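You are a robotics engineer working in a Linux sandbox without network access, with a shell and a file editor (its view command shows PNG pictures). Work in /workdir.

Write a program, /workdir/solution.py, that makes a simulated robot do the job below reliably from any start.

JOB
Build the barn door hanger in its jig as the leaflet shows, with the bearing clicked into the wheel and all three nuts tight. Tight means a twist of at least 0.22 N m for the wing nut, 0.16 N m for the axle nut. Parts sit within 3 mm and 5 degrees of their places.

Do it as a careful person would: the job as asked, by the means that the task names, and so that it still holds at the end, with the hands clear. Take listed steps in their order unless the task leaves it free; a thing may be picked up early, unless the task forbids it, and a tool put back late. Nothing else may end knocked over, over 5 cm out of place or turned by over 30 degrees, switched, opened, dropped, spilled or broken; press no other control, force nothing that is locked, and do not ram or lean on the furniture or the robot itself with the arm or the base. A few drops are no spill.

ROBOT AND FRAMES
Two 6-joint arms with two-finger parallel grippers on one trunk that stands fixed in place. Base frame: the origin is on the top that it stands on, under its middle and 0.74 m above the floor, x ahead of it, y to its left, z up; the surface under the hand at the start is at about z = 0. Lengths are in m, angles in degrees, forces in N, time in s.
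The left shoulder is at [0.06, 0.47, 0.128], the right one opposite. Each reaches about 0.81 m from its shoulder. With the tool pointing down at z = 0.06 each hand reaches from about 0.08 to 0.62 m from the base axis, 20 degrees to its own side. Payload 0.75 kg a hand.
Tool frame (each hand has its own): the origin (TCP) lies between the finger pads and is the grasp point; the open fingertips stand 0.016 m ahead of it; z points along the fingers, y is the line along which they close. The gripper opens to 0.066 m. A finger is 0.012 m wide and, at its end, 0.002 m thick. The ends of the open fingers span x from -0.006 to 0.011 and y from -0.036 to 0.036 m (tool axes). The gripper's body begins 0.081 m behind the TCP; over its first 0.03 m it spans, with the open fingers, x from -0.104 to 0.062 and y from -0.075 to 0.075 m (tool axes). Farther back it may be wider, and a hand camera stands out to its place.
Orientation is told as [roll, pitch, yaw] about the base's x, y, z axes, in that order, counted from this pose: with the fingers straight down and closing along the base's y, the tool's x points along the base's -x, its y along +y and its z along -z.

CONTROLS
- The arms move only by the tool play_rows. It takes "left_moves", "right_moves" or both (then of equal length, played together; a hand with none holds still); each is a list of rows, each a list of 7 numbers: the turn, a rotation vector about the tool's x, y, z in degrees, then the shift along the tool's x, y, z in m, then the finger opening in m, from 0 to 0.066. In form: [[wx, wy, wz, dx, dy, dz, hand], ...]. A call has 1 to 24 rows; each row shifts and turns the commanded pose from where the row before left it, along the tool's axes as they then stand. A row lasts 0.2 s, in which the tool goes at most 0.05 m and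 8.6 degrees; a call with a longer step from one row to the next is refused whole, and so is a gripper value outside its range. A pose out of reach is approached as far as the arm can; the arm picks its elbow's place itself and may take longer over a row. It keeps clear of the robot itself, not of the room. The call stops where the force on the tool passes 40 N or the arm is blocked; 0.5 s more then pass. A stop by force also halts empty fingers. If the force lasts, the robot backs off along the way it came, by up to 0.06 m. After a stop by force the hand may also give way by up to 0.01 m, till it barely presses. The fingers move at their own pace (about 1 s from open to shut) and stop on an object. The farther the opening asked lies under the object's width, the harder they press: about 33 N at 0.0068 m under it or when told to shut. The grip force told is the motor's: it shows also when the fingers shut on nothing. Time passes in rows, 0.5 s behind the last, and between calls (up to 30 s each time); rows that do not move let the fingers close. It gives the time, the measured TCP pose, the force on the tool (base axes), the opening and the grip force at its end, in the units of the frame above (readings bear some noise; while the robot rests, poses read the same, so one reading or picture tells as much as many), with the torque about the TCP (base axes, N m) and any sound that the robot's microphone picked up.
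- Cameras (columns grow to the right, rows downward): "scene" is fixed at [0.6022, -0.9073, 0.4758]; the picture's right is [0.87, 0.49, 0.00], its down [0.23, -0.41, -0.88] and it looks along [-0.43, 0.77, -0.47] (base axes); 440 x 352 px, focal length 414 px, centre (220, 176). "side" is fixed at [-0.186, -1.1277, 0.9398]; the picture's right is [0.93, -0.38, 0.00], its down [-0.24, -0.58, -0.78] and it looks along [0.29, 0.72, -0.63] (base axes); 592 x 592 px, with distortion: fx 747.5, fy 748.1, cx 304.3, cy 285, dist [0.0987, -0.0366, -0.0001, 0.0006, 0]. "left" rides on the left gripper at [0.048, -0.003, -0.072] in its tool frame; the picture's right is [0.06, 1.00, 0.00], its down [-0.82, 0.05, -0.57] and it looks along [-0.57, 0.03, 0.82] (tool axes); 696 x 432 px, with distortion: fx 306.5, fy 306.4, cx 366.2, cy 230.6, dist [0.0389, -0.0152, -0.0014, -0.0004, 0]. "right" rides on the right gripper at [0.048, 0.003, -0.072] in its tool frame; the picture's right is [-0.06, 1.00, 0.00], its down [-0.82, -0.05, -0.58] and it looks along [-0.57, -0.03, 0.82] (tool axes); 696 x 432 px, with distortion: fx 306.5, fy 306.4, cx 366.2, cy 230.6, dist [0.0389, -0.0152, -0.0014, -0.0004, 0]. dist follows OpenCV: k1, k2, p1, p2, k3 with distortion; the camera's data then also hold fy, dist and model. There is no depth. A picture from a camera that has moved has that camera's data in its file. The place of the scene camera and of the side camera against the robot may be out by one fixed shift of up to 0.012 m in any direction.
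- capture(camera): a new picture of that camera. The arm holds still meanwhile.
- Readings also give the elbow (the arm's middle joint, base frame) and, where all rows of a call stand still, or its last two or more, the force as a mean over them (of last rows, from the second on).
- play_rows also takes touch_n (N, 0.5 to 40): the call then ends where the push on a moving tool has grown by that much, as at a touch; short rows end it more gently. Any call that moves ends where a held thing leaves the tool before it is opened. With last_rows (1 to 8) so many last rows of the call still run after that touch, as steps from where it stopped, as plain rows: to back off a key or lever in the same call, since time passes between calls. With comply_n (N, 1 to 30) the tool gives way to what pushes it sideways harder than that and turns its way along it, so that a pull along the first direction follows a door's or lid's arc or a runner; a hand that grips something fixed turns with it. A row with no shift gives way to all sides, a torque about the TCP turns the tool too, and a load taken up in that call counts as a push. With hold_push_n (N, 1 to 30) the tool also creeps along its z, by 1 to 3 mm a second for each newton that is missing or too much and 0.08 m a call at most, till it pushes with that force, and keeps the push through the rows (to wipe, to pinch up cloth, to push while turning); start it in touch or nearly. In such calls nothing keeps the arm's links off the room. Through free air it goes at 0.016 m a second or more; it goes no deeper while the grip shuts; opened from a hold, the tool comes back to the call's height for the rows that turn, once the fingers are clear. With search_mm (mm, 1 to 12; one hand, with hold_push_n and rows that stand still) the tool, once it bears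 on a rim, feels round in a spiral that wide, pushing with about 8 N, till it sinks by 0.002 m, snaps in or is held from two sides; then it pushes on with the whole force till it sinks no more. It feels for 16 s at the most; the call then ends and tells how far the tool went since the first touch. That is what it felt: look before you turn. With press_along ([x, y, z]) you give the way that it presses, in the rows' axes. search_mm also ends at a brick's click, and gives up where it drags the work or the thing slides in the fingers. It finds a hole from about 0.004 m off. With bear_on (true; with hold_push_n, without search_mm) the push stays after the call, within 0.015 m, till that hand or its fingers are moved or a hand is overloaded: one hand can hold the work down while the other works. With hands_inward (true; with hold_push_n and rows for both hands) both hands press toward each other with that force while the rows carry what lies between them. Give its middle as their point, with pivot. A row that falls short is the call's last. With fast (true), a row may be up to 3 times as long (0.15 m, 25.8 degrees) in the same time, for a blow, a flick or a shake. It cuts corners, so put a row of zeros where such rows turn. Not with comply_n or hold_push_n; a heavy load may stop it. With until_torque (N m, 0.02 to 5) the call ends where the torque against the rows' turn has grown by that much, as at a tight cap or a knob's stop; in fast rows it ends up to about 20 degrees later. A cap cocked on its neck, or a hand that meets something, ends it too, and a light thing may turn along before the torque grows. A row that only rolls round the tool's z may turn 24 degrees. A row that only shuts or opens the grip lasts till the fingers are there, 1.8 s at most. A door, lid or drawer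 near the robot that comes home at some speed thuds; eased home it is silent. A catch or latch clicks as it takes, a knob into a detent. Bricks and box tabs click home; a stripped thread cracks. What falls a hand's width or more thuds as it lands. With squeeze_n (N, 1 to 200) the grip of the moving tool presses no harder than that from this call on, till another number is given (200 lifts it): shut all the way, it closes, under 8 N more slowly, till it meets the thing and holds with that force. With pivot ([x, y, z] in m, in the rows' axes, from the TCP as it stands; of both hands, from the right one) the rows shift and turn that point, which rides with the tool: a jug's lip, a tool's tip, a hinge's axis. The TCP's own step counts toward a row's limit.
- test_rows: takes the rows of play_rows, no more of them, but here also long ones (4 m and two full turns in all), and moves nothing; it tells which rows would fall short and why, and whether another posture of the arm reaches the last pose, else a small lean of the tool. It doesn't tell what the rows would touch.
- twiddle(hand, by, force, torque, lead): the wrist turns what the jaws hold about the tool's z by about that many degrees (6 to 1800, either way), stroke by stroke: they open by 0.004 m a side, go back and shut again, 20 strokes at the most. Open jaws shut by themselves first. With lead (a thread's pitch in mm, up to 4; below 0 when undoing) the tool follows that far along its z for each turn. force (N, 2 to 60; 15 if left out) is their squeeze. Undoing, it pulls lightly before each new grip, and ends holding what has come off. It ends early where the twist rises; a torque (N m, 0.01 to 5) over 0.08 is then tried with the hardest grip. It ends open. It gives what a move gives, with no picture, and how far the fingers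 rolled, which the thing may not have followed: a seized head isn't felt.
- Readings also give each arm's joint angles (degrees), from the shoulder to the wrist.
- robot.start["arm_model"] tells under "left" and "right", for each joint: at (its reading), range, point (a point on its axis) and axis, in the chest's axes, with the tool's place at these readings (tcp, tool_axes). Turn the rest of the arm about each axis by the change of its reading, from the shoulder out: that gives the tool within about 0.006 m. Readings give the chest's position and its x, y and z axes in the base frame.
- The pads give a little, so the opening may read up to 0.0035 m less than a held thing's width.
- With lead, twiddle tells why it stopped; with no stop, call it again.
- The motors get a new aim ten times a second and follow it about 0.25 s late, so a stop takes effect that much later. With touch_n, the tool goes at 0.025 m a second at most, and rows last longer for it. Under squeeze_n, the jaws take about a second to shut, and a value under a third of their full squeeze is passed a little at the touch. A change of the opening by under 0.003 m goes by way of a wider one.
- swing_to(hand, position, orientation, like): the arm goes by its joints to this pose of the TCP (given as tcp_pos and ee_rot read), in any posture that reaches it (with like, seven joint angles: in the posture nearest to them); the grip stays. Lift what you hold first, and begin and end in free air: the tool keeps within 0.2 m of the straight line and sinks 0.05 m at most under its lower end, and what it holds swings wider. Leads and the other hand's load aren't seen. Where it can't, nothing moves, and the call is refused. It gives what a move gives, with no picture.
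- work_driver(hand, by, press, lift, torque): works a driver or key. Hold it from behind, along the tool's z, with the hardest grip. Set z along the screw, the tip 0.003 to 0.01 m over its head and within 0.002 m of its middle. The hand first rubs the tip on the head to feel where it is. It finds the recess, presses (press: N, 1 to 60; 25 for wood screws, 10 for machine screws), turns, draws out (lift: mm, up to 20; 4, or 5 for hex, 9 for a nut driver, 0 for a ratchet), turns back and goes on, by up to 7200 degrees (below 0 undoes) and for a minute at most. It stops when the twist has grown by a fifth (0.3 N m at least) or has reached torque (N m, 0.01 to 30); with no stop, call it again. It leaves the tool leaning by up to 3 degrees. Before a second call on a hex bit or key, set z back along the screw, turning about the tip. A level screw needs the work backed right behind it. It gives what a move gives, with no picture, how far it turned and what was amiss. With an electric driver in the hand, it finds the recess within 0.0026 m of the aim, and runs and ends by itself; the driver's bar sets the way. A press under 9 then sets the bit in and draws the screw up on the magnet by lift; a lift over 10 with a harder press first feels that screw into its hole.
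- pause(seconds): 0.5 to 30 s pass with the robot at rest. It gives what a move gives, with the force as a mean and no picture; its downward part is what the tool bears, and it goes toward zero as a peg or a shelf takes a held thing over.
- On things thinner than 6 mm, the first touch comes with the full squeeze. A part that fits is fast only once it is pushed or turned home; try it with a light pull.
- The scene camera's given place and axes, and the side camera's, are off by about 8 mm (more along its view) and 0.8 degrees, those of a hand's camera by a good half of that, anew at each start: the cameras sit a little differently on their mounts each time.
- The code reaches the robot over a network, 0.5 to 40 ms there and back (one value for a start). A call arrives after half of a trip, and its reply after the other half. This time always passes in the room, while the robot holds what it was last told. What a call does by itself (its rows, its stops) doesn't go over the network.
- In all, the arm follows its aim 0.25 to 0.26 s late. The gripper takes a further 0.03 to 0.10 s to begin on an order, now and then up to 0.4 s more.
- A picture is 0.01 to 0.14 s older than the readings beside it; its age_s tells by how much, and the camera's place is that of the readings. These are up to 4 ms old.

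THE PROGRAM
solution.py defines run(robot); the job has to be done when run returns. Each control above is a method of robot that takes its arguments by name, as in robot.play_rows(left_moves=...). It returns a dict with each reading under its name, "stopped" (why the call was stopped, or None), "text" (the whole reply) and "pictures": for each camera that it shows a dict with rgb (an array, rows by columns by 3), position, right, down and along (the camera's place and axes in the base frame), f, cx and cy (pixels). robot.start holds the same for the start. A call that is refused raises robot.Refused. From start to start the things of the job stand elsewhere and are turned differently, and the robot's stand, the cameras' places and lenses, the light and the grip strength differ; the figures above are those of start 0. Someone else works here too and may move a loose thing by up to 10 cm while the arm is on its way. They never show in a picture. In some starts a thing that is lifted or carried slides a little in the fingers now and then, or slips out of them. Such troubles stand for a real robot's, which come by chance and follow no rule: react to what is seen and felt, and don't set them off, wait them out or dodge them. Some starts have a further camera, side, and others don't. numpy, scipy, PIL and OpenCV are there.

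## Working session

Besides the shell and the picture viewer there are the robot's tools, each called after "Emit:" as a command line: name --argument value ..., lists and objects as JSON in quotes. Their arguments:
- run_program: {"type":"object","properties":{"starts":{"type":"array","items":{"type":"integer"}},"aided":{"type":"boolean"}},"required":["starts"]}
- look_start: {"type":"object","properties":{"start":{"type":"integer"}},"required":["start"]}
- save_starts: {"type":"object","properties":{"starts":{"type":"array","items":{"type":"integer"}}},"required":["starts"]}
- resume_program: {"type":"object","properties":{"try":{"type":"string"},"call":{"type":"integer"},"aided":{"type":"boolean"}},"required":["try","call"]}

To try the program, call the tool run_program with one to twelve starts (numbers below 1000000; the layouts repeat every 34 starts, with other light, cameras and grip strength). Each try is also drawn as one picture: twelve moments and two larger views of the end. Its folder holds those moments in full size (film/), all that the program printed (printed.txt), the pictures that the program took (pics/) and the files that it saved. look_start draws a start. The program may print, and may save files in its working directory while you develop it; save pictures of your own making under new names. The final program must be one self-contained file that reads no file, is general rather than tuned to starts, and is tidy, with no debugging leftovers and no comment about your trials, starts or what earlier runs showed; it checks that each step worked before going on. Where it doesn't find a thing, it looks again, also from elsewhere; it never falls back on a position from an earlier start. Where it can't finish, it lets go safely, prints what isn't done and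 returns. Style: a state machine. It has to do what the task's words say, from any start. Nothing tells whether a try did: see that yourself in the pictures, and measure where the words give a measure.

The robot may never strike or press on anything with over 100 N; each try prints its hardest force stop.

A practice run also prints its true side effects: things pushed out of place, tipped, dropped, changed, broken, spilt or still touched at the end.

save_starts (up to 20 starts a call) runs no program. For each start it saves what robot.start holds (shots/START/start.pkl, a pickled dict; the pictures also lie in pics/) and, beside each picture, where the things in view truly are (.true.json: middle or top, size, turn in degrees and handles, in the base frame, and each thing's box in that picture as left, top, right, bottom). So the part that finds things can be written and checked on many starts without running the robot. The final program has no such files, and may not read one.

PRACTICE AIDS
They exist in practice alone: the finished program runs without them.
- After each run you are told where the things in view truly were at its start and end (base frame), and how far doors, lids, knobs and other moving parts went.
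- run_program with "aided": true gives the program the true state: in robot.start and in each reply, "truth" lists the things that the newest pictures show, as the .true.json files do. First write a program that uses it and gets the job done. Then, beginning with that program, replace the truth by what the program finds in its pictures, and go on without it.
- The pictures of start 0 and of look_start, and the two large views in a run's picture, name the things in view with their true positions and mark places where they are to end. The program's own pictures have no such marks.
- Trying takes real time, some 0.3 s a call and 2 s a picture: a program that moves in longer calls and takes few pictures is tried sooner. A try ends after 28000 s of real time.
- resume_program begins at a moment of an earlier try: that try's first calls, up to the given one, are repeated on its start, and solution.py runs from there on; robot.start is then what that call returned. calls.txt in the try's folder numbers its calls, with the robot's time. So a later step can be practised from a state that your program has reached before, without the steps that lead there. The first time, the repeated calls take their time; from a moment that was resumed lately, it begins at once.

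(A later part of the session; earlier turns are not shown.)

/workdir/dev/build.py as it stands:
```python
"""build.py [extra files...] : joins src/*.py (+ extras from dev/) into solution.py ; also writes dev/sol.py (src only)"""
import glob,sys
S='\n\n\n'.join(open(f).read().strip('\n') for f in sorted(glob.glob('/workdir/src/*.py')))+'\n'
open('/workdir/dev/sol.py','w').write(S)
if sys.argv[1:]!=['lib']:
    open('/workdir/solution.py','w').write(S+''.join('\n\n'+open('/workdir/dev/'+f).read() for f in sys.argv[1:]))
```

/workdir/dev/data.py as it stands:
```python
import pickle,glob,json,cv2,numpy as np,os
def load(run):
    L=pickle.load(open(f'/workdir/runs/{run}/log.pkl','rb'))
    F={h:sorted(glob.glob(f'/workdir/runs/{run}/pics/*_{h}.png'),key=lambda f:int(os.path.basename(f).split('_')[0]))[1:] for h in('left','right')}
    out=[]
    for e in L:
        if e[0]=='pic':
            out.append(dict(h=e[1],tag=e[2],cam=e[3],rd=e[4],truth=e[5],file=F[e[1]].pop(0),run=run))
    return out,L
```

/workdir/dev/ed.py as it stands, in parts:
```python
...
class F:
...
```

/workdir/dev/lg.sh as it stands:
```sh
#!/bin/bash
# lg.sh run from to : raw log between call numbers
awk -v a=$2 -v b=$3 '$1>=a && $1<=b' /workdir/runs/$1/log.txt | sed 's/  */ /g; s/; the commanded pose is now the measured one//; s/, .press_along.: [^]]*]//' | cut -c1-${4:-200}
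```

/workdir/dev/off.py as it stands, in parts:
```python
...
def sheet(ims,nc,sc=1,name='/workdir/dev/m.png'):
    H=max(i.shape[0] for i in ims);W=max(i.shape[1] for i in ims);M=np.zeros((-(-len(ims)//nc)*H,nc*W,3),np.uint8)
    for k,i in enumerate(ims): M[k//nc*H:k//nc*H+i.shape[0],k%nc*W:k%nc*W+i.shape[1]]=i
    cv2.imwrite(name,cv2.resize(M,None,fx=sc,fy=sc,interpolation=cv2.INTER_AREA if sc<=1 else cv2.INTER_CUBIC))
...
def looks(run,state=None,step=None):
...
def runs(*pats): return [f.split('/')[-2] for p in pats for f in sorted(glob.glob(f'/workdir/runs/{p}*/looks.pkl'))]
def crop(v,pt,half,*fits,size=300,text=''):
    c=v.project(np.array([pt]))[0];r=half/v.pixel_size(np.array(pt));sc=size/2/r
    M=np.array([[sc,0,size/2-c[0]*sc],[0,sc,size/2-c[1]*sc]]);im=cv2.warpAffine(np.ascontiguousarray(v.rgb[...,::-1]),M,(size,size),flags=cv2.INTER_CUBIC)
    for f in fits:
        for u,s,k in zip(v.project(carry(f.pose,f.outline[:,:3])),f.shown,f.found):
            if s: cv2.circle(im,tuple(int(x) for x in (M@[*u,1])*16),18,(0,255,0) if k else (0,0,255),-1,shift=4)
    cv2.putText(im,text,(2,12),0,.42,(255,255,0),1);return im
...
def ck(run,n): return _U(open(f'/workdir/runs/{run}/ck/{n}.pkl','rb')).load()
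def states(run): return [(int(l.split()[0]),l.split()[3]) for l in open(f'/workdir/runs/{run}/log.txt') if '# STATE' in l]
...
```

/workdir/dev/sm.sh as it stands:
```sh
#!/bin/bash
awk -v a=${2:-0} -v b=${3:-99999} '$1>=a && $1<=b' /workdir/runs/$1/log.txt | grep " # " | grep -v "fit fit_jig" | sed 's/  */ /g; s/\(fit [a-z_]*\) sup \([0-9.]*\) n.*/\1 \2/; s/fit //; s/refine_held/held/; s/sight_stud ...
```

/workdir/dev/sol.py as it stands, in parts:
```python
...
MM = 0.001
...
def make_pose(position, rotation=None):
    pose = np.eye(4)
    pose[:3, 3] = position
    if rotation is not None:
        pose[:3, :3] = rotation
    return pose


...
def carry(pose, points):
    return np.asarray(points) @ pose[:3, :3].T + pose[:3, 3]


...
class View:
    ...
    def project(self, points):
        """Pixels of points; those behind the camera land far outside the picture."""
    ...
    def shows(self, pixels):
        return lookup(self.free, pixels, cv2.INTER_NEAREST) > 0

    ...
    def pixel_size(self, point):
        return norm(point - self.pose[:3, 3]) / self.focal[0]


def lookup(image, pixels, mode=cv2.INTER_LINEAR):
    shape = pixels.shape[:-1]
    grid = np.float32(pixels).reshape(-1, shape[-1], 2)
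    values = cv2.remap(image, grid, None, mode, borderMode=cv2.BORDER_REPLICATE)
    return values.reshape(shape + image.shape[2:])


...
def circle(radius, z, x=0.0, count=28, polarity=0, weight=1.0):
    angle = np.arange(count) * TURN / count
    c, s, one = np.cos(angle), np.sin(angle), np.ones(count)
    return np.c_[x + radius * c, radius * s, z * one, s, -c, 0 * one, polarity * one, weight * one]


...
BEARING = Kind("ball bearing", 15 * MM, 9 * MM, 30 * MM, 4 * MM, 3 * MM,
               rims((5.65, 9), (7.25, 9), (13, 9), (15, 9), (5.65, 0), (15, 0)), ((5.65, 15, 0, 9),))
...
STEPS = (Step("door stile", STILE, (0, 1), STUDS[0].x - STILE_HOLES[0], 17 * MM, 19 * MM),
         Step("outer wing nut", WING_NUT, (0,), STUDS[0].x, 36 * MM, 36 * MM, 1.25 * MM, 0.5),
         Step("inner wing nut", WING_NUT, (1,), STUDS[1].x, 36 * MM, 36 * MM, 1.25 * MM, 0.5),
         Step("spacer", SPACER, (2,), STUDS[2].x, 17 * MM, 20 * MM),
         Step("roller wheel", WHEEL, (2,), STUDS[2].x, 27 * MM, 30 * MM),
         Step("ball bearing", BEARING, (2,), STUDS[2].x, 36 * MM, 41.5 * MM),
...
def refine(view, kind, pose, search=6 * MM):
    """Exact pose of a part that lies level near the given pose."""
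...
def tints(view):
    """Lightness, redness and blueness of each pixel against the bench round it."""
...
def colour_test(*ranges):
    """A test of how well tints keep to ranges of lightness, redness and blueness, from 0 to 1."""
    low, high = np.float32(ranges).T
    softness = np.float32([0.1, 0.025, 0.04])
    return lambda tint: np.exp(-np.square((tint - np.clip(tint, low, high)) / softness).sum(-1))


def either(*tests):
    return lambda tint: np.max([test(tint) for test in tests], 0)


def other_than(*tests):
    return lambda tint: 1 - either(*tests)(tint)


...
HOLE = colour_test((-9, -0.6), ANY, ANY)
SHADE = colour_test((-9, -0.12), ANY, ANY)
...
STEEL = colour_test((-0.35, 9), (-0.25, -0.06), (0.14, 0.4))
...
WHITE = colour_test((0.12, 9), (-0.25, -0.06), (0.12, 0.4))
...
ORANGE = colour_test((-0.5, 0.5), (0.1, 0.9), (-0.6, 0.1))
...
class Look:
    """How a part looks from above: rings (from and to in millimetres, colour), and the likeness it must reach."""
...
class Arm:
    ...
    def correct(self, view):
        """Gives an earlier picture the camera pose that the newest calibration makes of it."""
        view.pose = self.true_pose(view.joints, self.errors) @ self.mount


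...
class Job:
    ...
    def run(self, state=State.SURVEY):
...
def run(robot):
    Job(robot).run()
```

```bash
cd /workdir; python3 dev/rep.py 044 045; df -h /workdir | tail -1
```

```text
259 cal 1.97 Fz 18.0 CLICK:ball | seek:door@121 REGRI:door@129 REGRI:door@144 RELAY:door@152 APPRO:door@167 AIM:door@181 RECOV:ball@492 SEARC:ball@495 APPRO:ball@500 AIM:ball@514 APPRO:washe@561
265 cal 1.93 Fz 18.0 INSERT:rolle | seek:space@385 RECOV:ball@444 SEARC:ball@447 APPRO:ball@452
266 cal 2.2 Fz 19.0 INSERT:space | SEARC:door@99 APPRO:door@104 OOR:washe@475
267 cal 1.92 Fz 15.0 CLICK:ball | 
268 cal 1.91 Fz 16.0 CLICK:ball | SEARC:outer@139 APPRO:outer@145 RECOV:rolle@394 SEARC:rolle@397 APPRO:rolle@402 AIM:rolle@414
269 cal 1.75 Fz 15.0 CLICK:ball | RELAY:outer@109 APPRO:outer@157
270 cal 1.67 Fz 17.0 INSERT:space | SEARC:space@329 APPRO:space@334 SEARC:ball@412 APPRO:ball@421
271 cal 2.04 Fz 18.0 INSERT:space | 
272 cal 1.71 Fz 19.0 INSERT:space | 
273 cal 2.23 Fz 15.0 CLICK:ball | SURVE:ball@450 SURVE:ball@506 SEARC:ball@566 APPRO:ball@574
274 cal 2.26 Fz 14.0 INSERT:ball | 
275 cal 2.27 Fz 16.0 CLICK:ball | SEARC:rolle@386 APPRO:rolle@391 APPRO:washe@486 APPRO:washe@491 APPRO:washe@496 APPRO:washe@501
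276 cal 1.58 Fz 13.0 INSERT:space | SEARC:door@96 APPRO:door@101
277 cal 2.25 Fz 15.0 CLICK:ball | 
/dev/vda        252G   11G   71G  14% /
```

View /workdir/runs/045_start273/film.png

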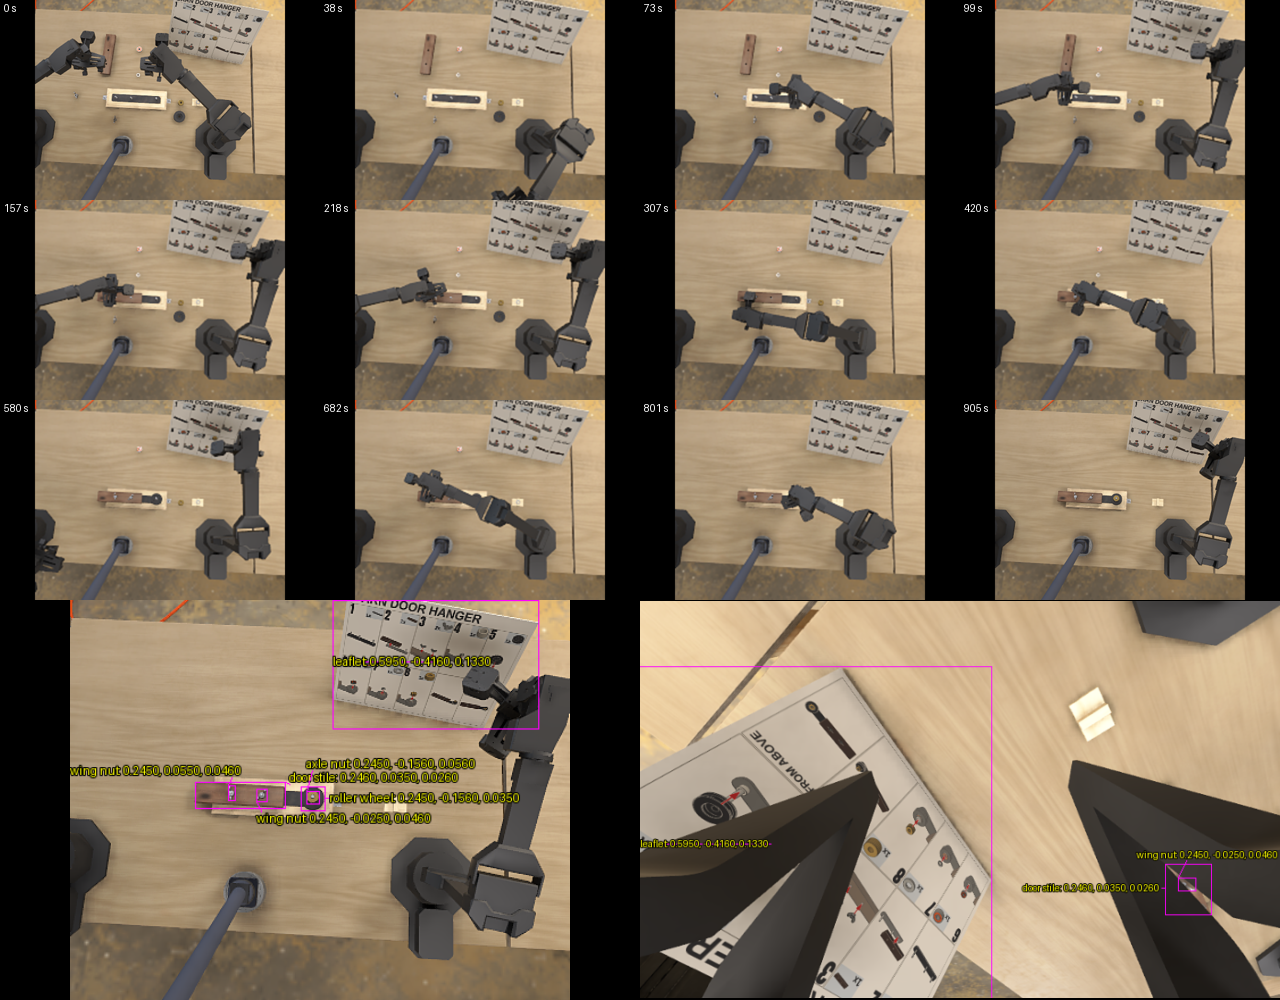

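```bash
cd /workdir; dev/sm.sh 045_start273 85 100; dev/sm.sh 045_start273 445 600; echo; dev/sm.sh 044_start259 90 215; echo; dev/sm.sh 045_start275 478 530; echo; dev/sm.sh 045_start266 465 490; dev/lg.sh 045_start266 472 478 300; cat dev/t28.py
```

```text
 cal [1.05 2.23 0.64 0.75 0.55 1.86 0.39 0.92 1.25 0.87 0.64] [ 0.55 -0.13 0.21 -1.97 0.84 3.72 0.03 -0.02 -0.32] [-0.62 -0.63 0.4 1.15 1.68 0.3 0;
93 TAKE_STOCK parts door stile[484. 123. 0.] roller wheel[ 159. -279. 0.] axle nut[ 233. -287. 0.] spacer[373. -50. 0.] wing nut[127. 55. 0.] wing nut[244. 273;
93 CHOOSE plan left cost 0.22 [-39.47 545.32 20. 143.75 0. 0. ];
94 APPROACH refine 0.85; fit_stile 0.93; fit_stile 0.82;
98 GRASP 


450 TAKE_STOCK parts axle nut[ 233. -285. 0.] washer[ 241. -375. 13.];
450 CHOOSE plan right cost 0.00 [ 60.05 363.21 83.17 0.45 0.15 -0.23];
450 SURVEY 
506 TAKE_STOCK parts axle nut[ 232. -286. 0.] washer[ 242. -375. 13.];
506 CHOOSE plan right cost 0.00 [ 60.05 363.21 83.17 0.45 0.15 -0.23];
506 SURVEY 
562 TAKE_STOCK parts axle nut[ 232. -286. 0.] washer[ 242. -375. 13.] ball bearing[263. 40. 36.];
562 CHOOSE plan right cost 14.09 [ 68.31 552.24 56. -6.69 0. 0. ];
563 APPROACH 
566 SEARCH parts axle nut[ 232. -286. 0.] washer[ 242. -375. 13.] ball bearing[521. -45. 0.];
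572 CHOOSE plan right cost 1.75 [ 42.65 624.17 21.09 -2.35 0.82 -19.98];
574 APPROACH refine 0.54;
578 GRASP held 0.77; hold [ 3.62 -0.08 21.09] under 35.2 yaw -133.8;
590 AIM held 0.78; ss 0.95; ss 0.63; plan right cost 0.00 [ 59.97 357.01 86.46 -0.55 0.26 -18.71]; hold [ 3.45 -0.17 21.49] under 75.9 yaw -133.8;
596 INSERT 


 cal [0.41 1.81 0.43 0.66 1.07 1.84 0.8 0.91 1.97 1.23 0.38] [-0.53 1.3 -0.18 4.05 0.26 -2.41 -0.23 -0.17 -0.5 ] [-0.25 0.5 -0.28 0.86 -1.26 -2.18;
92 TAKE_STOCK parts door stile[355. 125. 0.] spacer[ 290. -246. 0.] roller wheel[338. -61. 0.] axle nut[ 364. -193. 0.] ball bearing[ 319. -524. 0.] washer[ 20;
92 CHOOSE plan left cost 0.23 [-49.67 451.09 20. 145.93 0. 0. ];
93 APPROACH refine 0.76; fit_stile 0.86; fit_stile 0.88;
97 GRASP fit_stile 0.98; fit_stile 0.85; hold [ 3.8 0.01 19.95] under 33.3 yaw 179.3;
107 AIM fit_stile 0.94; fit_stile 0.76; ss 0.73; ss 0.74; plan left cost 0.03 [-73.88 506.87 70.87 16.82 0.16 0.29]; hold [ 3.79 0. 19.89] under 61.7 yaw 179.4;
113 INSERT under 44.4 off [-1.75 1.82 -6.56];
124 RELEASE 
126 CHECK ss 0.41; ss 0.23; fit_stile 0.92; fit_stile 0.85; height 40.8;
129 REGRIP 
139 RELEASE 
141 CHECK ss 0.37; ss 0.19; fit_stile 0.86; fit_stile 0.84; height 39.9;
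144 REGRIP 
152 RELAY 
166 CHOOSE plan left cost 0.05 [-52.32 445.22 20. -22.37 0. 0. ];
167 APPROACH refine 0.37; fit_stile 0.88; fit_stile 0.87;
171 GRASP fit_stile 0.98; fit_stile 0.81; hold [ 2.23 -0.06 19.64] under 33.9 yaw -180.0;
181 AIM fit_stile 0.90; fit_stile 0.78; ss 0.73; ss 0.70; plan left cost 0.03 [-73.87 504.73 70.59 16.23 0.8 0.11]; hold [ 2.32 -0.12 19.6 ] under 62.7 yaw -180.0;
187 INSERT under 16.8 off [ -0.95 1.21 -34.16];
198 RELEASE 
200 CHECK ss 0.73; ss 0.74; fit_stile 0.96; fit_stile 0.64; height 17.7;
203 CHOOSE plan left cost 0.23 [-40.7 296.08 19. -54.7 0. 0. ];
205 APPROACH refine 0.60;
209 GRASP 


 ss 0.81; ss 0.73; fit_on_stud 0.73; height 35.2;
480 CHOOSE plan right cost 0.09 [ 17.22 147.1 27.5 17.22 0. 0. ];
481 APPROACH refine 0.57; refine 0.30;
485 CHOOSE plan right cost 0.09 [ 17.37 147.13 27.5 17.37 0. 0. ];
486 APPROACH refine 0.59; refine 0.28;
490 CHOOSE plan right cost 0.08 [ 17.42 147.29 27.5 17.42 0. 0. ];
491 APPROACH refine 0.55; refine 0.29;
495 CHOOSE plan right cost 0.05 [ 17.41 147.9 27.5 17.41 0. 0. ];
496 APPROACH refine 0.63; refine 0.34;
500 CHOOSE plan right cost 0.06 [ 17.4 147.56 27.5 17.4 0. 0. ];
501 APPROACH refine 0.61; refine 0.29;
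505 GRASP held 0.60; hold [ 3.1 0.16 12.91] under 54.0 yaw 180.0;
514 AIM held 0.70; ss 0.78; ss 0.80; plan right cost 0.00 [ 62.29 299.4 78.41 0.34 -0.03 0.16]; hold [ 2.76 0.11 13.42] under 76.3 yaw 180.0;
520 INSERT 



466 CHECK ss 0.72; ss 0.41; fit_on_stud 0.53; height 36.3;
469 CHOOSE plan right cost 4.98 [ 51.92 127.43 25.36 2.92 1.53 29.96];
470 APPROACH refine 0.58; refine 0.34;
474 GRASP held 0.60; hold [ 1.17 0.33 16.28] under 47.0 yaw -131.2;
489 AIM 

472 574s r look<look<approach 1 | 153.5 -347.4 59.7 | -0.2 28.5 49.5 |F -1 2 1 |T -0.04 |g 65.9 0 
473 # fit refine sup 0.58 n 104 [-0.09 0.13 -0.61 -0. 0. -0. ]
473 # fit refine sup 0.34 n 104 [ 0.08 -0.01 0.57 0. 0. -0. ]
474 allows<approach test_rows every row is in reach
474 # STATE GRASP washer cpu 35
475 575s r move<take<grasp 2 | 140.7 -368.6 37.4 | -0.8 30.0 46.8 |F 1 2 3 |T 0.18 |g 35.0 0 {'right hand out of reach, approached as far as the arm can': "row 2 (row 2: the arm would meet the robot's body; short by 0.005 m and 0.0 degrees)"}
476 576s r nudge<settle<take 1 | 142.9 -365.5 35.8 | -0.9 30.5 46.5 |F -3 -4 0 |T 0.18 |g 35.0 0 
477 577s r nudge<sink<take 1 | 143.0 -365.0 28.6 | -0.8 30.0 46.4 |F -0 2 4 |T 0.13 |g 35.0 0 
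478 577s r nudge<sink<take 1 | 141.9 -365.7 23.5 | -0.8 30.0 46.3 |F 0 0 4 |T 0.16 |g 35.0 0 
from off import *
run=sys.argv[1];kind=[k for k in KINDS if k.name.startswith(sys.argv[2])][0];pt=np.array([float(sys.argv[3]),float(sys.argv[4]),kind.face])
ims=[]
for l,v in looks(run):
    if l['state'] in('survey','search','approach') and v.shows(v.project(pt[None]))[0] and v.pixel_size(pt)<1.7e-3:
        mid=make_pose(pt);step=1.5*MM if l['state']!='approach' else .7*MM
        plan=v.plan(mid,.04,.04,step,tints(v));L=[k for k in LOOKS if k.kind is kind][0];S=L.likeness(*plan,step);c=np.unravel_index(S.argmax(),S.shape)
        parts=[Look(kind,0,(r,)).likeness(*plan,step)[c] for r in L.rings]
        p=carry(mid,np.r_[(np.array(c)-np.array(S.shape)//2)[::-1],0]*step)
        ring=lambda r:v.project(circle(r*MM,0)[:,:3]+p)
        print(l['n'],l['side'][0],l['state'][:4],'%.2f'%S.max(),np.array(parts),lookup(tints(v),ring(7.4)).mean(0),lookup(v.smooth(),ring(7.4)).mean(0).round(),v.arm.bench.round())
        ims.append(crop(v,p,.04,size=170,text=f"{l['n']} {S.max():.2f}"))
sheet(ims[:16],8)
```

```bash
cd /workdir/dev; cat off.py; sed -i 's/1.7e-3/2.2e-3/' t28.py; python3 t28.py 045_start273 ball 0.521 -0.045
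```

```text
"""offline helpers"""
import sys,pickle,glob,json,os,time
sys.path.insert(0,'/workdir/dev')
os.system('python3 /workdir/dev/build.py lib')
from sol import *
import data
Room.voids=[];Room.rigour=1
KINDS=(STILE,WING_NUT,SPACER,WHEEL,BEARING,WASHER,AXLE_NUT)
np.set_printoptions(precision=2,suppress=True,linewidth=170)
class Fake:
    def __init__(s,n): s.start=pickle.load(open(f'/workdir/shots/{n}/start.pkl','rb'))
def arms_for(n):
    R=Fake(n);A={}
    for h in('left','right'):
        a=A[h]=Arm(R,h);p=R.start['pictures'][h]
    return A
def view_of(a,p):
    a.read(p['rd']);v=View(dict(p['cam'],rgb=cv2.imread(p['file'])[...,::-1]),a.pose@a.mount);hide_fingers(v,a.pose,a.opening);v.arm=a;v.joints=a.joints;return v
def draw(v,*items,sc=1):
    im=v.rgb[...,::-1].copy();im[v.free==0]=im[v.free==0]*[1,.7,.7]+[30,0,0]
    im=cv2.resize(im,None,fx=sc,fy=sc,interpolation=cv2.INTER_CUBIC)
    for o,f in items:
        for u,s,k in zip(v.project(carry(f.pose,o[:,:3])),f.shown,f.found):
            if s: cv2.circle(im,tuple(np.int32(((u+.5)*sc-.5)*16)),16 if sc<2 else 16,(0,255,0) if k else (0,0,255),-1,shift=4)
    return im
def sheet(ims,nc,sc=1,name='/workdir/dev/m.png'):
    H=max(i.shape[0] for i in ims);W=max(i.shape[1] for i in ims);M=np.zeros((-(-len(ims)//nc)*H,nc*W,3),np.uint8)
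    for k,i in enumerate(ims): M[k//nc*H:k//nc*H+i.shape[0],k%nc*W:k%nc*W+i.shape[1]]=i
    cv2.imwrite(name,cv2.resize(M,None,fx=sc,fy=sc,interpolation=cv2.INTER_AREA if sc<=1 else cv2.INTER_CUBIC))
def plot(series,title='',W=420,H=260):
    im=np.full((H,W,3),255,np.uint8);S=[np.asarray(y,float) for y in series];lo=min(y.min() for y in S);hi=max(y.max() for y in S)+1e-9
    cols=[(0,0,0),(0,0,255),(0,160,0),(255,0,0),(200,0,200),(0,160,200),(150,150,0)]
    for y,c in zip(S,cols):
        P=np.int32(np.c_[np.linspace(10,W-10,len(y)),H-10-(y-lo)/(hi-lo)*(H-30)]);cv2.polylines(im,[P],False,c,1,cv2.LINE_AA)
        for p in P: cv2.circle(im,tuple(int(x) for x in p),2,c,-1)
    cv2.putText(im,f'{title} [{lo:.2f},{hi:.2f}]',(3,13),0,.45,(0,0,0),1);cv2.rectangle(im,(0,0),(W-1,H-1),(200,200,200));return im
def pics(run):
    P=pickle.load(open(f'/workdir/runs/{run}/pics.pkl','rb'));F={}
    for h in('left','right','side','scene'):
        F[h]=sorted(glob.glob(f'/workdir/runs/{run}/pics/*_{h}.png'),key=lambda f:int(os.path.basename(f).split('_')[0]));F[h]=F[h][len(F[h])-sum(p[1]==h for p in P):]
    return {n:dict(h=h,cam=c,rd=rd,file=F[h].pop(0)) for n,h,c,rd in P}
class A_: pass
def looks(run,state=None,step=None):
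    L=pickle.load(open(f'/workdir/runs/{run}/looks.pkl','rb'));P=pics(run);B={}
    for l in L:
        if l['bench'] is not None: B[l['side']]=l['bench']
    if state!='survey calibrate' and run<'024':
        for a in survey_of(run)[0].arms: B[a.side]=a.bench
    for l in L:
        if (state and l['state'] not in state.split()) or (step is not None and l['step'] not in np.atleast_1d(step)): continue
        p=P[l['n']];v=View(dict(p['cam'],rgb=cv2.imread(p['file'])[...,::-1]),l['pose']);hide_fingers(v,l['tool'],l['opening'])
        v.arm=A_();v.arm.bench=B.get(l['side']);v.arm.side=l['side'];v.arm.mount=l['mount'];v.joints=l['joints'];l['run']=run
        yield l,v
def runs(*pats): return [f.split('/')[-2] for p in pats for f in sorted(glob.glob(f'/workdir/runs/{p}*/looks.pkl'))]
def crop(v,pt,half,*fits,size=300,text=''):
    c=v.project(np.array([pt]))[0];r=half/v.pixel_size(np.array(pt));sc=size/2/r
    M=np.array([[sc,0,size/2-c[0]*sc],[0,sc,size/2-c[1]*sc]]);im=cv2.warpAffine(np.ascontiguousarray(v.rgb[...,::-1]),M,(size,size),flags=cv2.INTER_CUBIC)
    for f in fits:
        for u,s,k in zip(v.project(carry(f.pose,f.outline[:,:3])),f.shown,f.found):
            if s: cv2.circle(im,tuple(int(x) for x in (M@[*u,1])*16),18,(0,255,0) if k else (0,0,255),-1,shift=4)
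    cv2.putText(im,text,(2,12),0,.42,(255,255,0),1);return im
import sol as _sol
class _U(pickle.Unpickler):
    def find_class(s,m,n):
        if n=='kind_named': return lambda nm:[k for k in KINDS if k.name==nm][0]
        if n=='step_no': return lambda i:STEPS[i]
        return getattr(_sol,n) if not m.startswith(('numpy','collections','builtins','copyreg')) and hasattr(_sol,n) else A_ if n=='Spy' else super().find_class(m,n)
def ck(run,n): return _U(open(f'/workdir/runs/{run}/ck/{n}.pkl','rb')).load()
def states(run): return [(int(l.split()[0]),l.split()[3]) for l in open(f'/workdir/runs/{run}/log.txt') if '# STATE' in l]
def true_parts(job,T):
    tp=lambda t:shift(*t['centre'][:2],t['foot_top_z'][0])@spin(t['yaw']*DEG)
    G=job.room.jig@inv(levelled(tp(T['hanger strap'][0]),0))
    return [Part(k,levelled(G@tp(t),RIDGE_TOP if k is WASHER else 0)) for k in KINDS for t in T.get(k.name,[])]
def survey_of(run):
    job,T,_=ck(run,[n for n,s in states(run) if s=='CHOOSE'][0]);A={a.side:a for a in job.arms};V=[]
    for l,v in looks(run,'survey calibrate'):
        if l['n']<120: v.arm=A[l['side']];v.arm.correct(v);v.state=l['state'];V.append(v)
    for a in job.arms: a.bench=bench_colour([v for v in V if v.arm is a and v.state=='survey'])
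    return job,T,V
22 l surv 0.00 [0.66 0.   0.21] [-0.08  0.01 -0.01] [211. 192. 157.] [214. 193. 158.]
49 r surv 0.00 [0.55 0.   0.53] [ 0.   -0.05  0.05] [244. 222. 194.] [249. 214. 173.]
414 l surv 0.00 [1. 0. 1.] [ 0.12 -0.02  0.11] [236. 223. 206.] [214. 193. 158.]
441 r surv 0.00 [1. 0. 1.] [ 0.09 -0.11  0.12] [251. 239. 221.] [249. 214. 173.]
497 r surv 0.00 [1. 0. 1.] [ 0.13 -0.09  0.12] [251. 235. 219.] [249. 214. 173.]
550 r surv 0.00 [1. 0. 1.] [ 0.15 -0.09  0.12] [251. 235. 219.] [249. 214. 173.]
553 r surv 0.00 [1. 0. 1.] [ 0.1  -0.13  0.12] [252. 244. 227.] [249. 214. 173.]
572 l sear 0.41 [1.   0.48 0.85] [0.05 0.05 0.09] [222. 194. 174.] [214. 193. 158.]
577 r appr 0.55 [1.   0.56 1.  ] [ 0.14 -0.02  0.11] [246. 217. 201.] [249. 214. 173.]
```

View /workdir/dev/m.png

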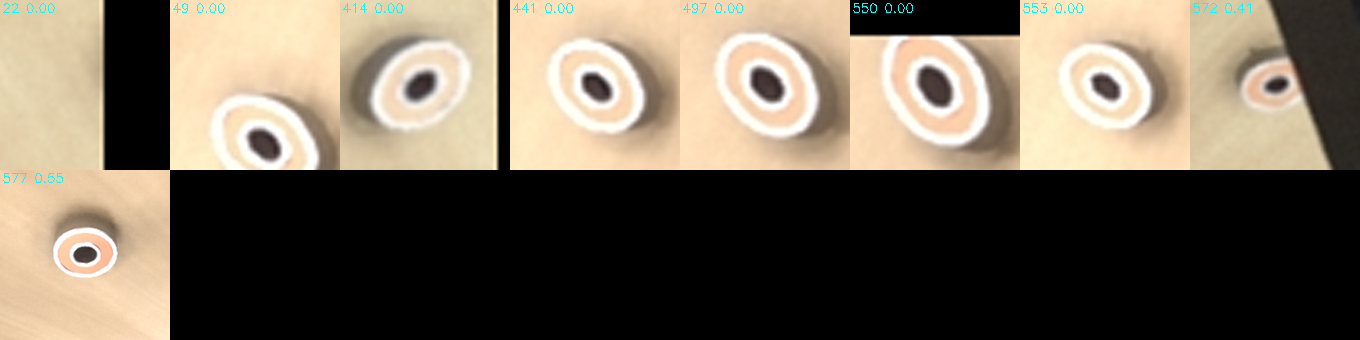

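```bash
cd /workdir/dev; cat t31.py; cat > t32.py <<'EOF'
from off import *
from multiprocessing import Pool
def one(run):
    out=[]
    L=list(looks(run))
    ap=[l for l,v in L if l['state']=='grasp' and l['step']==5 and l['part'] is not None]
    if not ap: return out
    for l,v in L:
        if l['state']=='check' and l['step']==5: pt=carry(l['jig'],[STEPS[5].x,0,.045])
        elif l['state'] in('survey','search') and l['n']<ap[0]['n'] or l['state']=='approach' and l['step']==5 and l['n']<ap[0]['n']: pt=ap[0]['part'][:3,3]+[0,0,.009]
        else: continue
        if l['n']<70:
            job=ck(run,[n for n,s in states(run) if s=='CHOOSE'][0])[0];a=[a for a in job.arms if a.side==l['side']][0];a.correct(v)
        if not v.shows(v.project(circle(.02,0)[:,:3]+pt)).all() or v.pixel_size(pt)>2e-3: continue
        f=refine(v,BEARING,make_pose(pt-[0,0,.009]),.008)
        if f.support<.25: continue
        r=lambda r:np.median(lookup(tints(v),v.project(carry(f.pose,circle(r*MM,.009)[:,:3]))),0)
        if r(2)[0]>-.3 and l['state']!='check': continue
        out.append((run,l['n'],l['state'],r(2),r(6.5),r(10.1),r(14),r(19),crop(v,carry(f.pose,[0,0,.009]),.03,size=130,text=f"{run[-3:]} {l['n']} {l['state'][:3]}")))
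    return out
if __name__=='__main__':
    R=sum(Pool(4).map(one,runs('031','041','042','043','044','045')),[])
    pickle.dump(R,open('/tmp/b.pkl','wb'))
    R.sort(key=lambda r:r[5][1]);print(len(R))
    for r in R[:24]: print(r[0][-3:],*r[1:-1])
    sheet([r[-1] for r in R[:30]],10)
EOF
export OMP_NUM_THREADS=1; nproc; time python3 t32.py
```

```text
# colour stress test
from off import *
from multiprocessing import Pool
cv2.setNumThreads(1)
CH=[(-.02,-.08),(.24,-.33),(.02,-.2),(.2,-.15)]
def recolour(v,g): v.rgb=np.uint8(np.clip(np.where((v.rgb>252)&(g.mean()>1),255,v.rgb*g),0,255));v.tints=None;v.blurred=(None,None)
def one(a):
    run,k=a;G=(228,120)[k%2];ch=CH[k//2%4];target=G*np.exp([ch[0],0,ch[1]])
    n=[n for n,s in states(run) if s=='APPROACH'][0];ref=ck(run,n)[0].room.parts
    job,T,V=survey_of(run);V=[v for v in V if v.state=='survey'];g={a.side:target/a.bench for a in job.arms};out=[]
    for v in V: recolour(v,g[v.arm.side])
    for a in job.arms: a.bench=bench_colour([v for v in V if v.arm is a])
    B={a.side:a.bench for a in job.arms}
    if max(abs(np.log(b/target)).max() for b in B.values())>.05 or np.isnan(list(B.values())).any(): out.append(f'BENCH{B}')
    if 's' in sys.argv[1]:
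        v,j=find_jig(V)
        if apart(j,job.room.jig)>.02: out.append('JIG')
        P=find_parts(V,job.room,[s.kind for s in STEPS])
        out+=['miss '+r.kind.name for r in ref if not any(p.kind is r.kind and apart(p.pose,r.pose)<.012 for p in P)]
        out+=['extra '+p.kind.name for p in P if not any(p.kind is r.kind and apart(p.pose,r.pose)<.012 for r in ref)]
    S=states(run)
    for l,v in looks(run,'approach check'):
        step=STEPS[l['step']]
        def f():
            if l['state']=='approach': return find_close(v,Part(step.kind,l['part']),1)
            j=sight_studs(v,l['jig'],step,list(STEPS[:l['step']+1]));return find_on_stud(v,l['jig'] if j is None else j,step)
        a=f();nxt=[s for n,s in S if n>=l['n']][0]
        if (a is None)!=(nxt=='SEARCH'): out.append(f"PLAIN {l['state']} {step.name}@{l['n']}")
        recolour(v,g[l['side']]);v.arm.bench=B[l['side']];b=f()
        if (a is None)!=(b is None) or a is not None and norm(a[:3,3]-b[:3,3])>.002: out.append(f"{l['state']} {step.name}@{l['n']} {'None' if b is None else 'new' if a is None else np.round((a-b)[:3,3]*1e3)}")
    if out: print(run,k,G,ch,out,flush=True)
if __name__=='__main__':
    R=runs(*sys.argv[3:])
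    with Pool(2) as p: p.map(one,[(r,i+int(sys.argv[2])) for i,r in enumerate(R)],1)
1
263
273 553 survey [-1.06  0.02  0.16] [ 0.09 -0.14  0.15] [ 0.04 -0.07  0.05] [ 0.11 -0.14  0.14] [-0.05 -0.01  0.02]
273 49 survey [-1.16  0.04  0.18] [ 0.1  -0.14  0.16] [ 0.03 -0.07  0.04] [ 0.12 -0.14  0.15] [-0.05 -0.02  0.02]
273 441 survey [-1.17  0.05  0.2 ] [ 0.09 -0.13  0.15] [ 0.02 -0.05  0.05] [ 0.12 -0.15  0.15] [-0.07 -0.02  0.02]
270 416 search [-0.93  0.1   0.05] [ 0.11 -0.16  0.17] [-0.01 -0.02 -0.02] [ 0.12 -0.16  0.17] [-0.08  0.01  0.01]
273 497 survey [-1.23  0.07  0.17] [ 0.15 -0.12  0.16] [0.03 0.   0.03] [ 0.16 -0.13  0.15] [-0.07 -0.01  0.01]
270 412 approach [-0.94  0.05  0.01] [ 0.3  -0.15  0.19] [ 0.03  0.06 -0.05] [ 0.29 -0.14  0.19] [-0.06  0.    0.  ]
273 577 approach [-1.11  0.02  0.12] [ 0.32 -0.12  0.18] [ 0.05  0.09 -0.02] [ 0.32 -0.12  0.18] [-0.01 -0.01  0.  ]
270 48 survey [-1.07  0.13  0.05] [ 0.11 -0.08  0.13] [-0.01  0.1  -0.01] [ 0.16 -0.1   0.14] [-0.13  0.02  0.  ]
270 420 search [-1.13  0.12  0.03] [ 0.09 -0.07  0.15] [-0.09  0.11 -0.09] [ 0.11 -0.09  0.16] [-0.13  0.01  0.  ]
246 46 survey [-0.91  0.05  0.05] [ 0.07 -0.    0.1 ] [-0.07  0.14 -0.13] [ 0.12 -0.07  0.13] [-0.15  0.01  0.  ]
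247 53 survey [-1.1   0.07  0.04] [ 0.03 -0.01  0.13] [-0.14  0.15 -0.17] [ 0.06 -0.04  0.14] [-0.18  0.01 -0.01]
270 424 approach [-0.94  0.07  0.01] [ 0.32 -0.14  0.19] [-0.02  0.16 -0.11] [ 0.28 -0.13  0.19] [-0.07  0.   -0.  ]
259 480 approach [-1.32  0.06  0.04] [ 0.33 -0.13  0.19] [ 0.01  0.16 -0.18] [ 0.32 -0.13  0.2 ] [-0.07  0.   -0.  ]
270 333 search [-1.31  0.16  0.06] [ 0.21 -0.12  0.16] [-0.03  0.16 -0.07] [ 0.25 -0.15  0.16] [-0.12  0.    0.  ]
166 405 approach [-0.87  0.03  0.02] [ 0.29 -0.13  0.19] [-0.06  0.17 -0.21] [ 0.27 -0.13  0.19] [-0.06 -0.    0.  ]
157 536 approach [-1.02  0.04  0.07] [ 0.37 -0.12  0.19] [ 0.04  0.17 -0.12] [ 0.37 -0.13  0.19] [-0.07  0.    0.  ]
270 478 check [ 0.15 -0.12  0.18] [ 0.16 -0.08  0.19] [-0.11  0.18 -0.12] [ 0.28 -0.13  0.18] [-0.45 -0.1   0.23]
255 53 survey [-1.02  0.03  0.13] [0.16 0.03 0.12] [0.08 0.18 0.01] [ 0.2  -0.01  0.12] [-0.08 -0.01  0.01]
242 428 approach [-0.85  0.03  0.03] [ 0.36 -0.12  0.19] [-0.    0.18 -0.2 ] [ 0.34 -0.12  0.19] [-0.04  0.   -0.  ]
241 46 survey [-0.94  0.04  0.1 ] [0.13 0.05 0.1 ] [ 0.04  0.19 -0.01] [ 0.18 -0.01  0.1 ] [-0.05 -0.    0.01]
246 49 survey [-1.07  0.06  0.11] [0.08 0.02 0.1 ] [-0.01  0.19 -0.06] [ 0.14 -0.03  0.1 ] [-0.15  0.01  0.01]
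253 46 survey [-1.06  0.1   0.08] [ 0.23 -0.05  0.16] [ 0.03  0.19 -0.02] [ 0.27 -0.08  0.16] [-0.13  0.01 -0.  ]
272 51 survey [-1.2   0.11  0.04] [0.08 0.01 0.14] [-0.07  0.19 -0.12] [ 0.14 -0.04  0.16] [-0.14  0.01 -0.  ]
159 54 survey [-1.14  0.11  0.05] [0.06 0.04 0.13] [-0.03  0.19 -0.05] [ 0.1  -0.02  0.13] [-0.14  0.01  0.01]
real	0m31.585s
user	0m52.702s
sys	0m3.034s
```

View /workdir/dev/m.png

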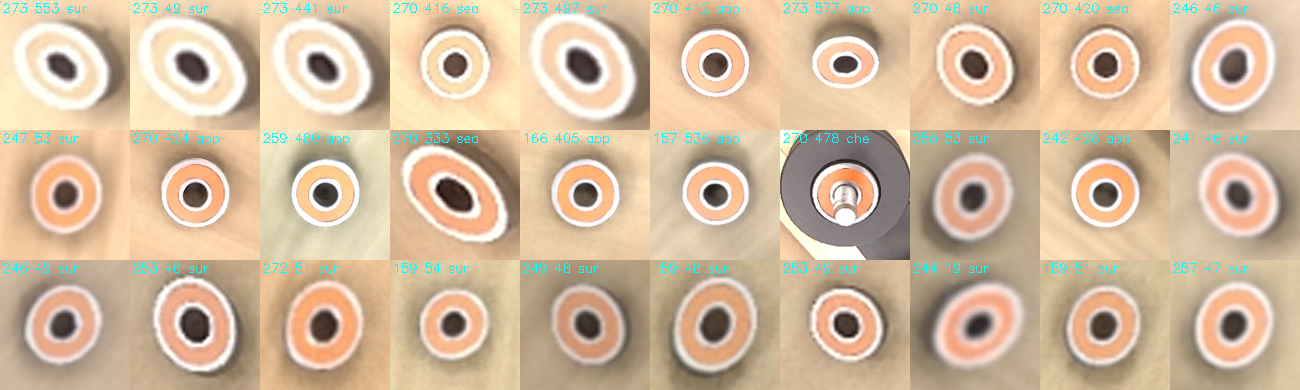

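```bash
cd /workdir/dev; cat > e6.py <<'EOF'
from ed import F
F('40').r('''BRASS = colour_test(''','''SEAL = either(ORANGE, colour_test((-0.2, 0.3), (-0.07, 0.1), (-0.3, 0.06)))
BRASS = colour_test(''').r('''         Look(BEARING, 0.5, ((0, 3.5, SHADE),''','''         Look(BEARING, 0.5, ((0, 3.5, HOLE), (8.7, 11.5, SEAL), (13.2, 14.8, WHITE), (18, 23, other_than(STEEL)))),
         Look(BEARING, 0.5, ((0, 3.5, SHADE),''')
EOF
cat ed.py; python3 e6.py; grep -n "SEAL" ../src/*; python3 t28.py 045_start273 ball 0.521 -0.045;  python3 t28.py 045_start270 ball 0.39 -0.178; cd ..; dev/lg.sh 045_start275 481 505 260
```

```text
import glob
class F:
    def __init__(s,p): s.f=glob.glob(f'/workdir/src/{p}*')[0] if p[0].isdigit() else '/workdir/dev/'+p;s.s=open(s.f).read()
    def r(s,a,b,n=1):
        assert s.s.count(a)>=1,('missing',a[:70]);assert n==0 or s.s.count(a)==n,('count',s.s.count(a),a[:70]);s.s=s.s.replace(a,b);return s.w()
    def cut(s,a,b,new):
        i=s.s.index(a);j=s.s.index(b,i+1) if b else len(s.s);s.s=s.s[:i]+new+s.s[j:];return s.w()
    def w(s): open(s.f,'w').write(s.s);return s
../src/40_finding.py:57:SEAL = either(ORANGE, colour_test((-0.2, 0.3), (-0.07, 0.1), (-0.3, 0.06)))
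../src/40_finding.py:87:         Look(BEARING, 0.5, ((0, 3.5, HOLE), (8.7, 11.5, SEAL), (13.2, 14.8, WHITE), (18, 23, other_than(STEEL)))),
22 l surv 0.00 [0.   0.99 0.   0.9 ] [-0.09  0.01 -0.01] [210. 191. 156.] [214. 193. 158.]
49 r surv 0.70 [1.   0.71 0.99 1.  ] [ 0.11 -0.14  0.13] [251. 246. 232.] [249. 214. 173.]
414 l surv 0.50 [0.96 0.87 0.6  1.  ] [ 0.14 -0.02  0.11] [241. 227. 210.] [214. 193. 158.]
441 r surv 0.86 [1.   0.88 0.97 1.  ] [ 0.09 -0.11  0.12] [251. 239. 221.] [249. 214. 173.]
497 r surv 0.96 [1.   0.97 0.99 1.  ] [ 0.13 -0.09  0.12] [251. 235. 219.] [249. 214. 173.]
550 r surv 1.00 [1. 1. 1. 1.] [ 0.15 -0.09  0.12] [251. 235. 219.] [249. 214. 173.]
553 r surv 0.68 [1.   0.71 0.96 1.  ] [ 0.1  -0.13  0.12] [252. 244. 227.] [249. 214. 173.]
572 l sear 0.01 [1.   0.86 0.02 0.85] [0.05 0.05 0.09] [222. 194. 174.] [214. 193. 158.]
577 r appr 0.97 [1.   1.   0.97 1.  ] [ 0.14 -0.02  0.11] [246. 217. 201.] [249. 214. 173.]
48 r surv 0.81 [1.   1.   0.81 1.  ] [ 0.09 -0.02  0.09] [247. 212. 187.] [250. 209. 167.]
333 r sear 0.90 [1.  1.  0.9 1. ] [ 0.12 -0.01  0.08] [247. 208. 182.] [250. 209. 167.]
412 r appr 0.95 [1.   1.   0.95 1.  ] [0.03 0.01 0.07] [240. 199. 173.] [250. 209. 167.]
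416 r sear 0.78 [1.   0.98 0.8  1.  ] [ 0.05 -0.11  0.09] [248. 232. 205.] [250. 209. 167.]
420 r sear 0.67 [1.   1.   0.67 1.  ] [0.01 0.02 0.07] [246. 204. 175.] [250. 209. 167.]
424 r appr 0.94 [1.   1.   0.94 1.  ] [0.01 0.06 0.06] [237. 186. 161.] [250. 209. 167.]
481 allows<first_allowed<choose test_rows every row is in reach
481 # plan right cost 0.09 [ 17.22 147.1 27.5 17.22 0. 0. ] stroke 0
481 # STATE APPROACH washer cpu 34
482 572s r travel<approach 12 | 195.4 -423.7 70.7 | 0.3 1.7 -2.6 |F 6 4 -0 |T 0.12 |g 65.6 0 
483 573s r look<look<approach 1 | 195.3 -423.8 70.7 | 0.3 1.7 -2.7 |F 5 3 0 |T 0.12 |g 65.6 0 
484 # fit refine sup 0.57 n 105 [-0.27 -0.1 -0.27 -0. -0.01 0. ]
484 # fit refine sup 0.30 n 105 [-0.11 -0.08 0.74 0. -0.01 0. ]
485 allows<approach test_rows right hand would fall short: row 1 (row 1: the arm would meet the robot's body; short by 0.008 m and 0.0 degrees; no clear posture reaches the last pose from here; it does with the tool turned by [-15
485 # STATE CHOOSE washer cpu 34
486 allows<first_allowed<choose test_rows every row is in reach
486 # plan right cost 0.09 [ 17.37 147.13 27.5 17.37 0. 0. ] stroke 0
486 # STATE APPROACH washer cpu 34
487 575s r travel<approach 3 | 192.7 -423.5 63.6 | 0.7 2.4 -3.5 |F -1 1 3 |T -0.08 |g 65.6 0 
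488 576s r look<look<approach 1 | 192.7 -423.5 63.5 | 0.7 2.4 -3.5 |F 0 3 4 |T -0.06 |g 65.6 0 
489 # fit refine sup 0.59 n 105 [-0.49 -0.06 0.11 -0. -0.02 -0. ]
489 # fit refine sup 0.28 n 106 [-0.43 -0.25 1.2 -0. -0.01 -0. ]
490 allows<approach test_rows right hand would fall short: row 1 (row 1: the arm would meet the robot's body; short by 0.011 m and 0.0 degrees; no clear posture reaches the last pose from here; it does with the tool turned by [-15
490 # STATE CHOOSE washer cpu 35
491 allows<first_allowed<choose test_rows every row is in reach
491 # plan right cost 0.08 [ 17.42 147.29 27.5 17.42 0. 0. ] stroke 0
491 # STATE APPROACH washer cpu 35
492 577s r travel<approach 3 | 196.4 -424.1 66.9 | 0.9 1.5 -2.4 |F 0 -1 -6 |T 0.07 |g 65.6 0 
493 578s r look<look<approach 1 | 196.6 -424.1 67.0 | 0.9 1.4 -2.4 |F 1 -0 -5 |T 0.08 |g 65.6 0 
494 # fit refine sup 0.55 n 104 [ 0.01 -0.06 -1.01 0. -0. 0. ]
494 # fit refine sup 0.29 n 105 [-0.17 -0.15 0.41 0. -0.01 -0. ]
495 allows<approach test_rows right hand would fall short: row 1 (row 1: the arm would meet the robot's body; short by 0.005 m and 0.0 degrees; no clear posture reaches the last pose from here; it does with the tool turned by [-15
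495 # STATE CHOOSE washer cpu 35
496 allows<first_allowed<choose test_rows every row is in reach
496 # plan right cost 0.05 [ 17.41 147.9 27.5 17.41 0. 0. ] stroke 0
496 # STATE APPROACH washer cpu 35
497 580s r travel<approach 3 | 201.0 -421.4 72.0 | 1.4 1.1 -3.0 |F -4 -4 -1 |T 0.09 |g 65.6 0 
498 580s r look<look<approach 1 | 201.1 -421.3 72.2 | 1.4 1.1 -3.0 |F -5 -2 -3 |T 0.06 |g 65.6 0 
499 # fit refine sup 0.63 n 106 [-0.05 0.07 -0.26 -0. -0.01 0. ]
499 # fit refine sup 0.34 n 106 [ 0.1 -0.16 0.47 0. 0.01 -0. ]
500 allows<approach test_rows right hand would fall short: row 1 (row 1: the arm would meet the robot's body; short by 0.004 m and 0.0 degrees; no clear posture reaches the last pose from here; it does with the tool turned by [-15
500 # STATE CHOOSE washer cpu 36
501 allows<first_allowed<choose test_rows every row is in reach
501 # plan right cost 0.06 [ 17.4 147.56 27.5 17.4 0. 0. ] stroke 0
501 # STATE APPROACH washer cpu 36
502 582s r travel<approach 3 | 198.6 -421.9 67.3 | 0.9 1.3 -3.1 |F 3 0 4 |T 0.05 |g 65.6 0 
503 583s r look<look<approach 1 | 198.4 -422.0 67.2 | 0.9 1.3 -3.1 |F 2 -1 3 |T 0.04 |g 65.6 0 
504 # fit refine sup 0.61 n 106 [ 0.12 -0.07 -1.05 -0. -0.01 0. ]
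504 # fit refine sup 0.29 n 106 [ 0.16 -0.08 0.35 0. 0.01 -0. ]
505 allows<approach test_rows every row is in reach
505 # STATE GRASP washer cpu 36
```

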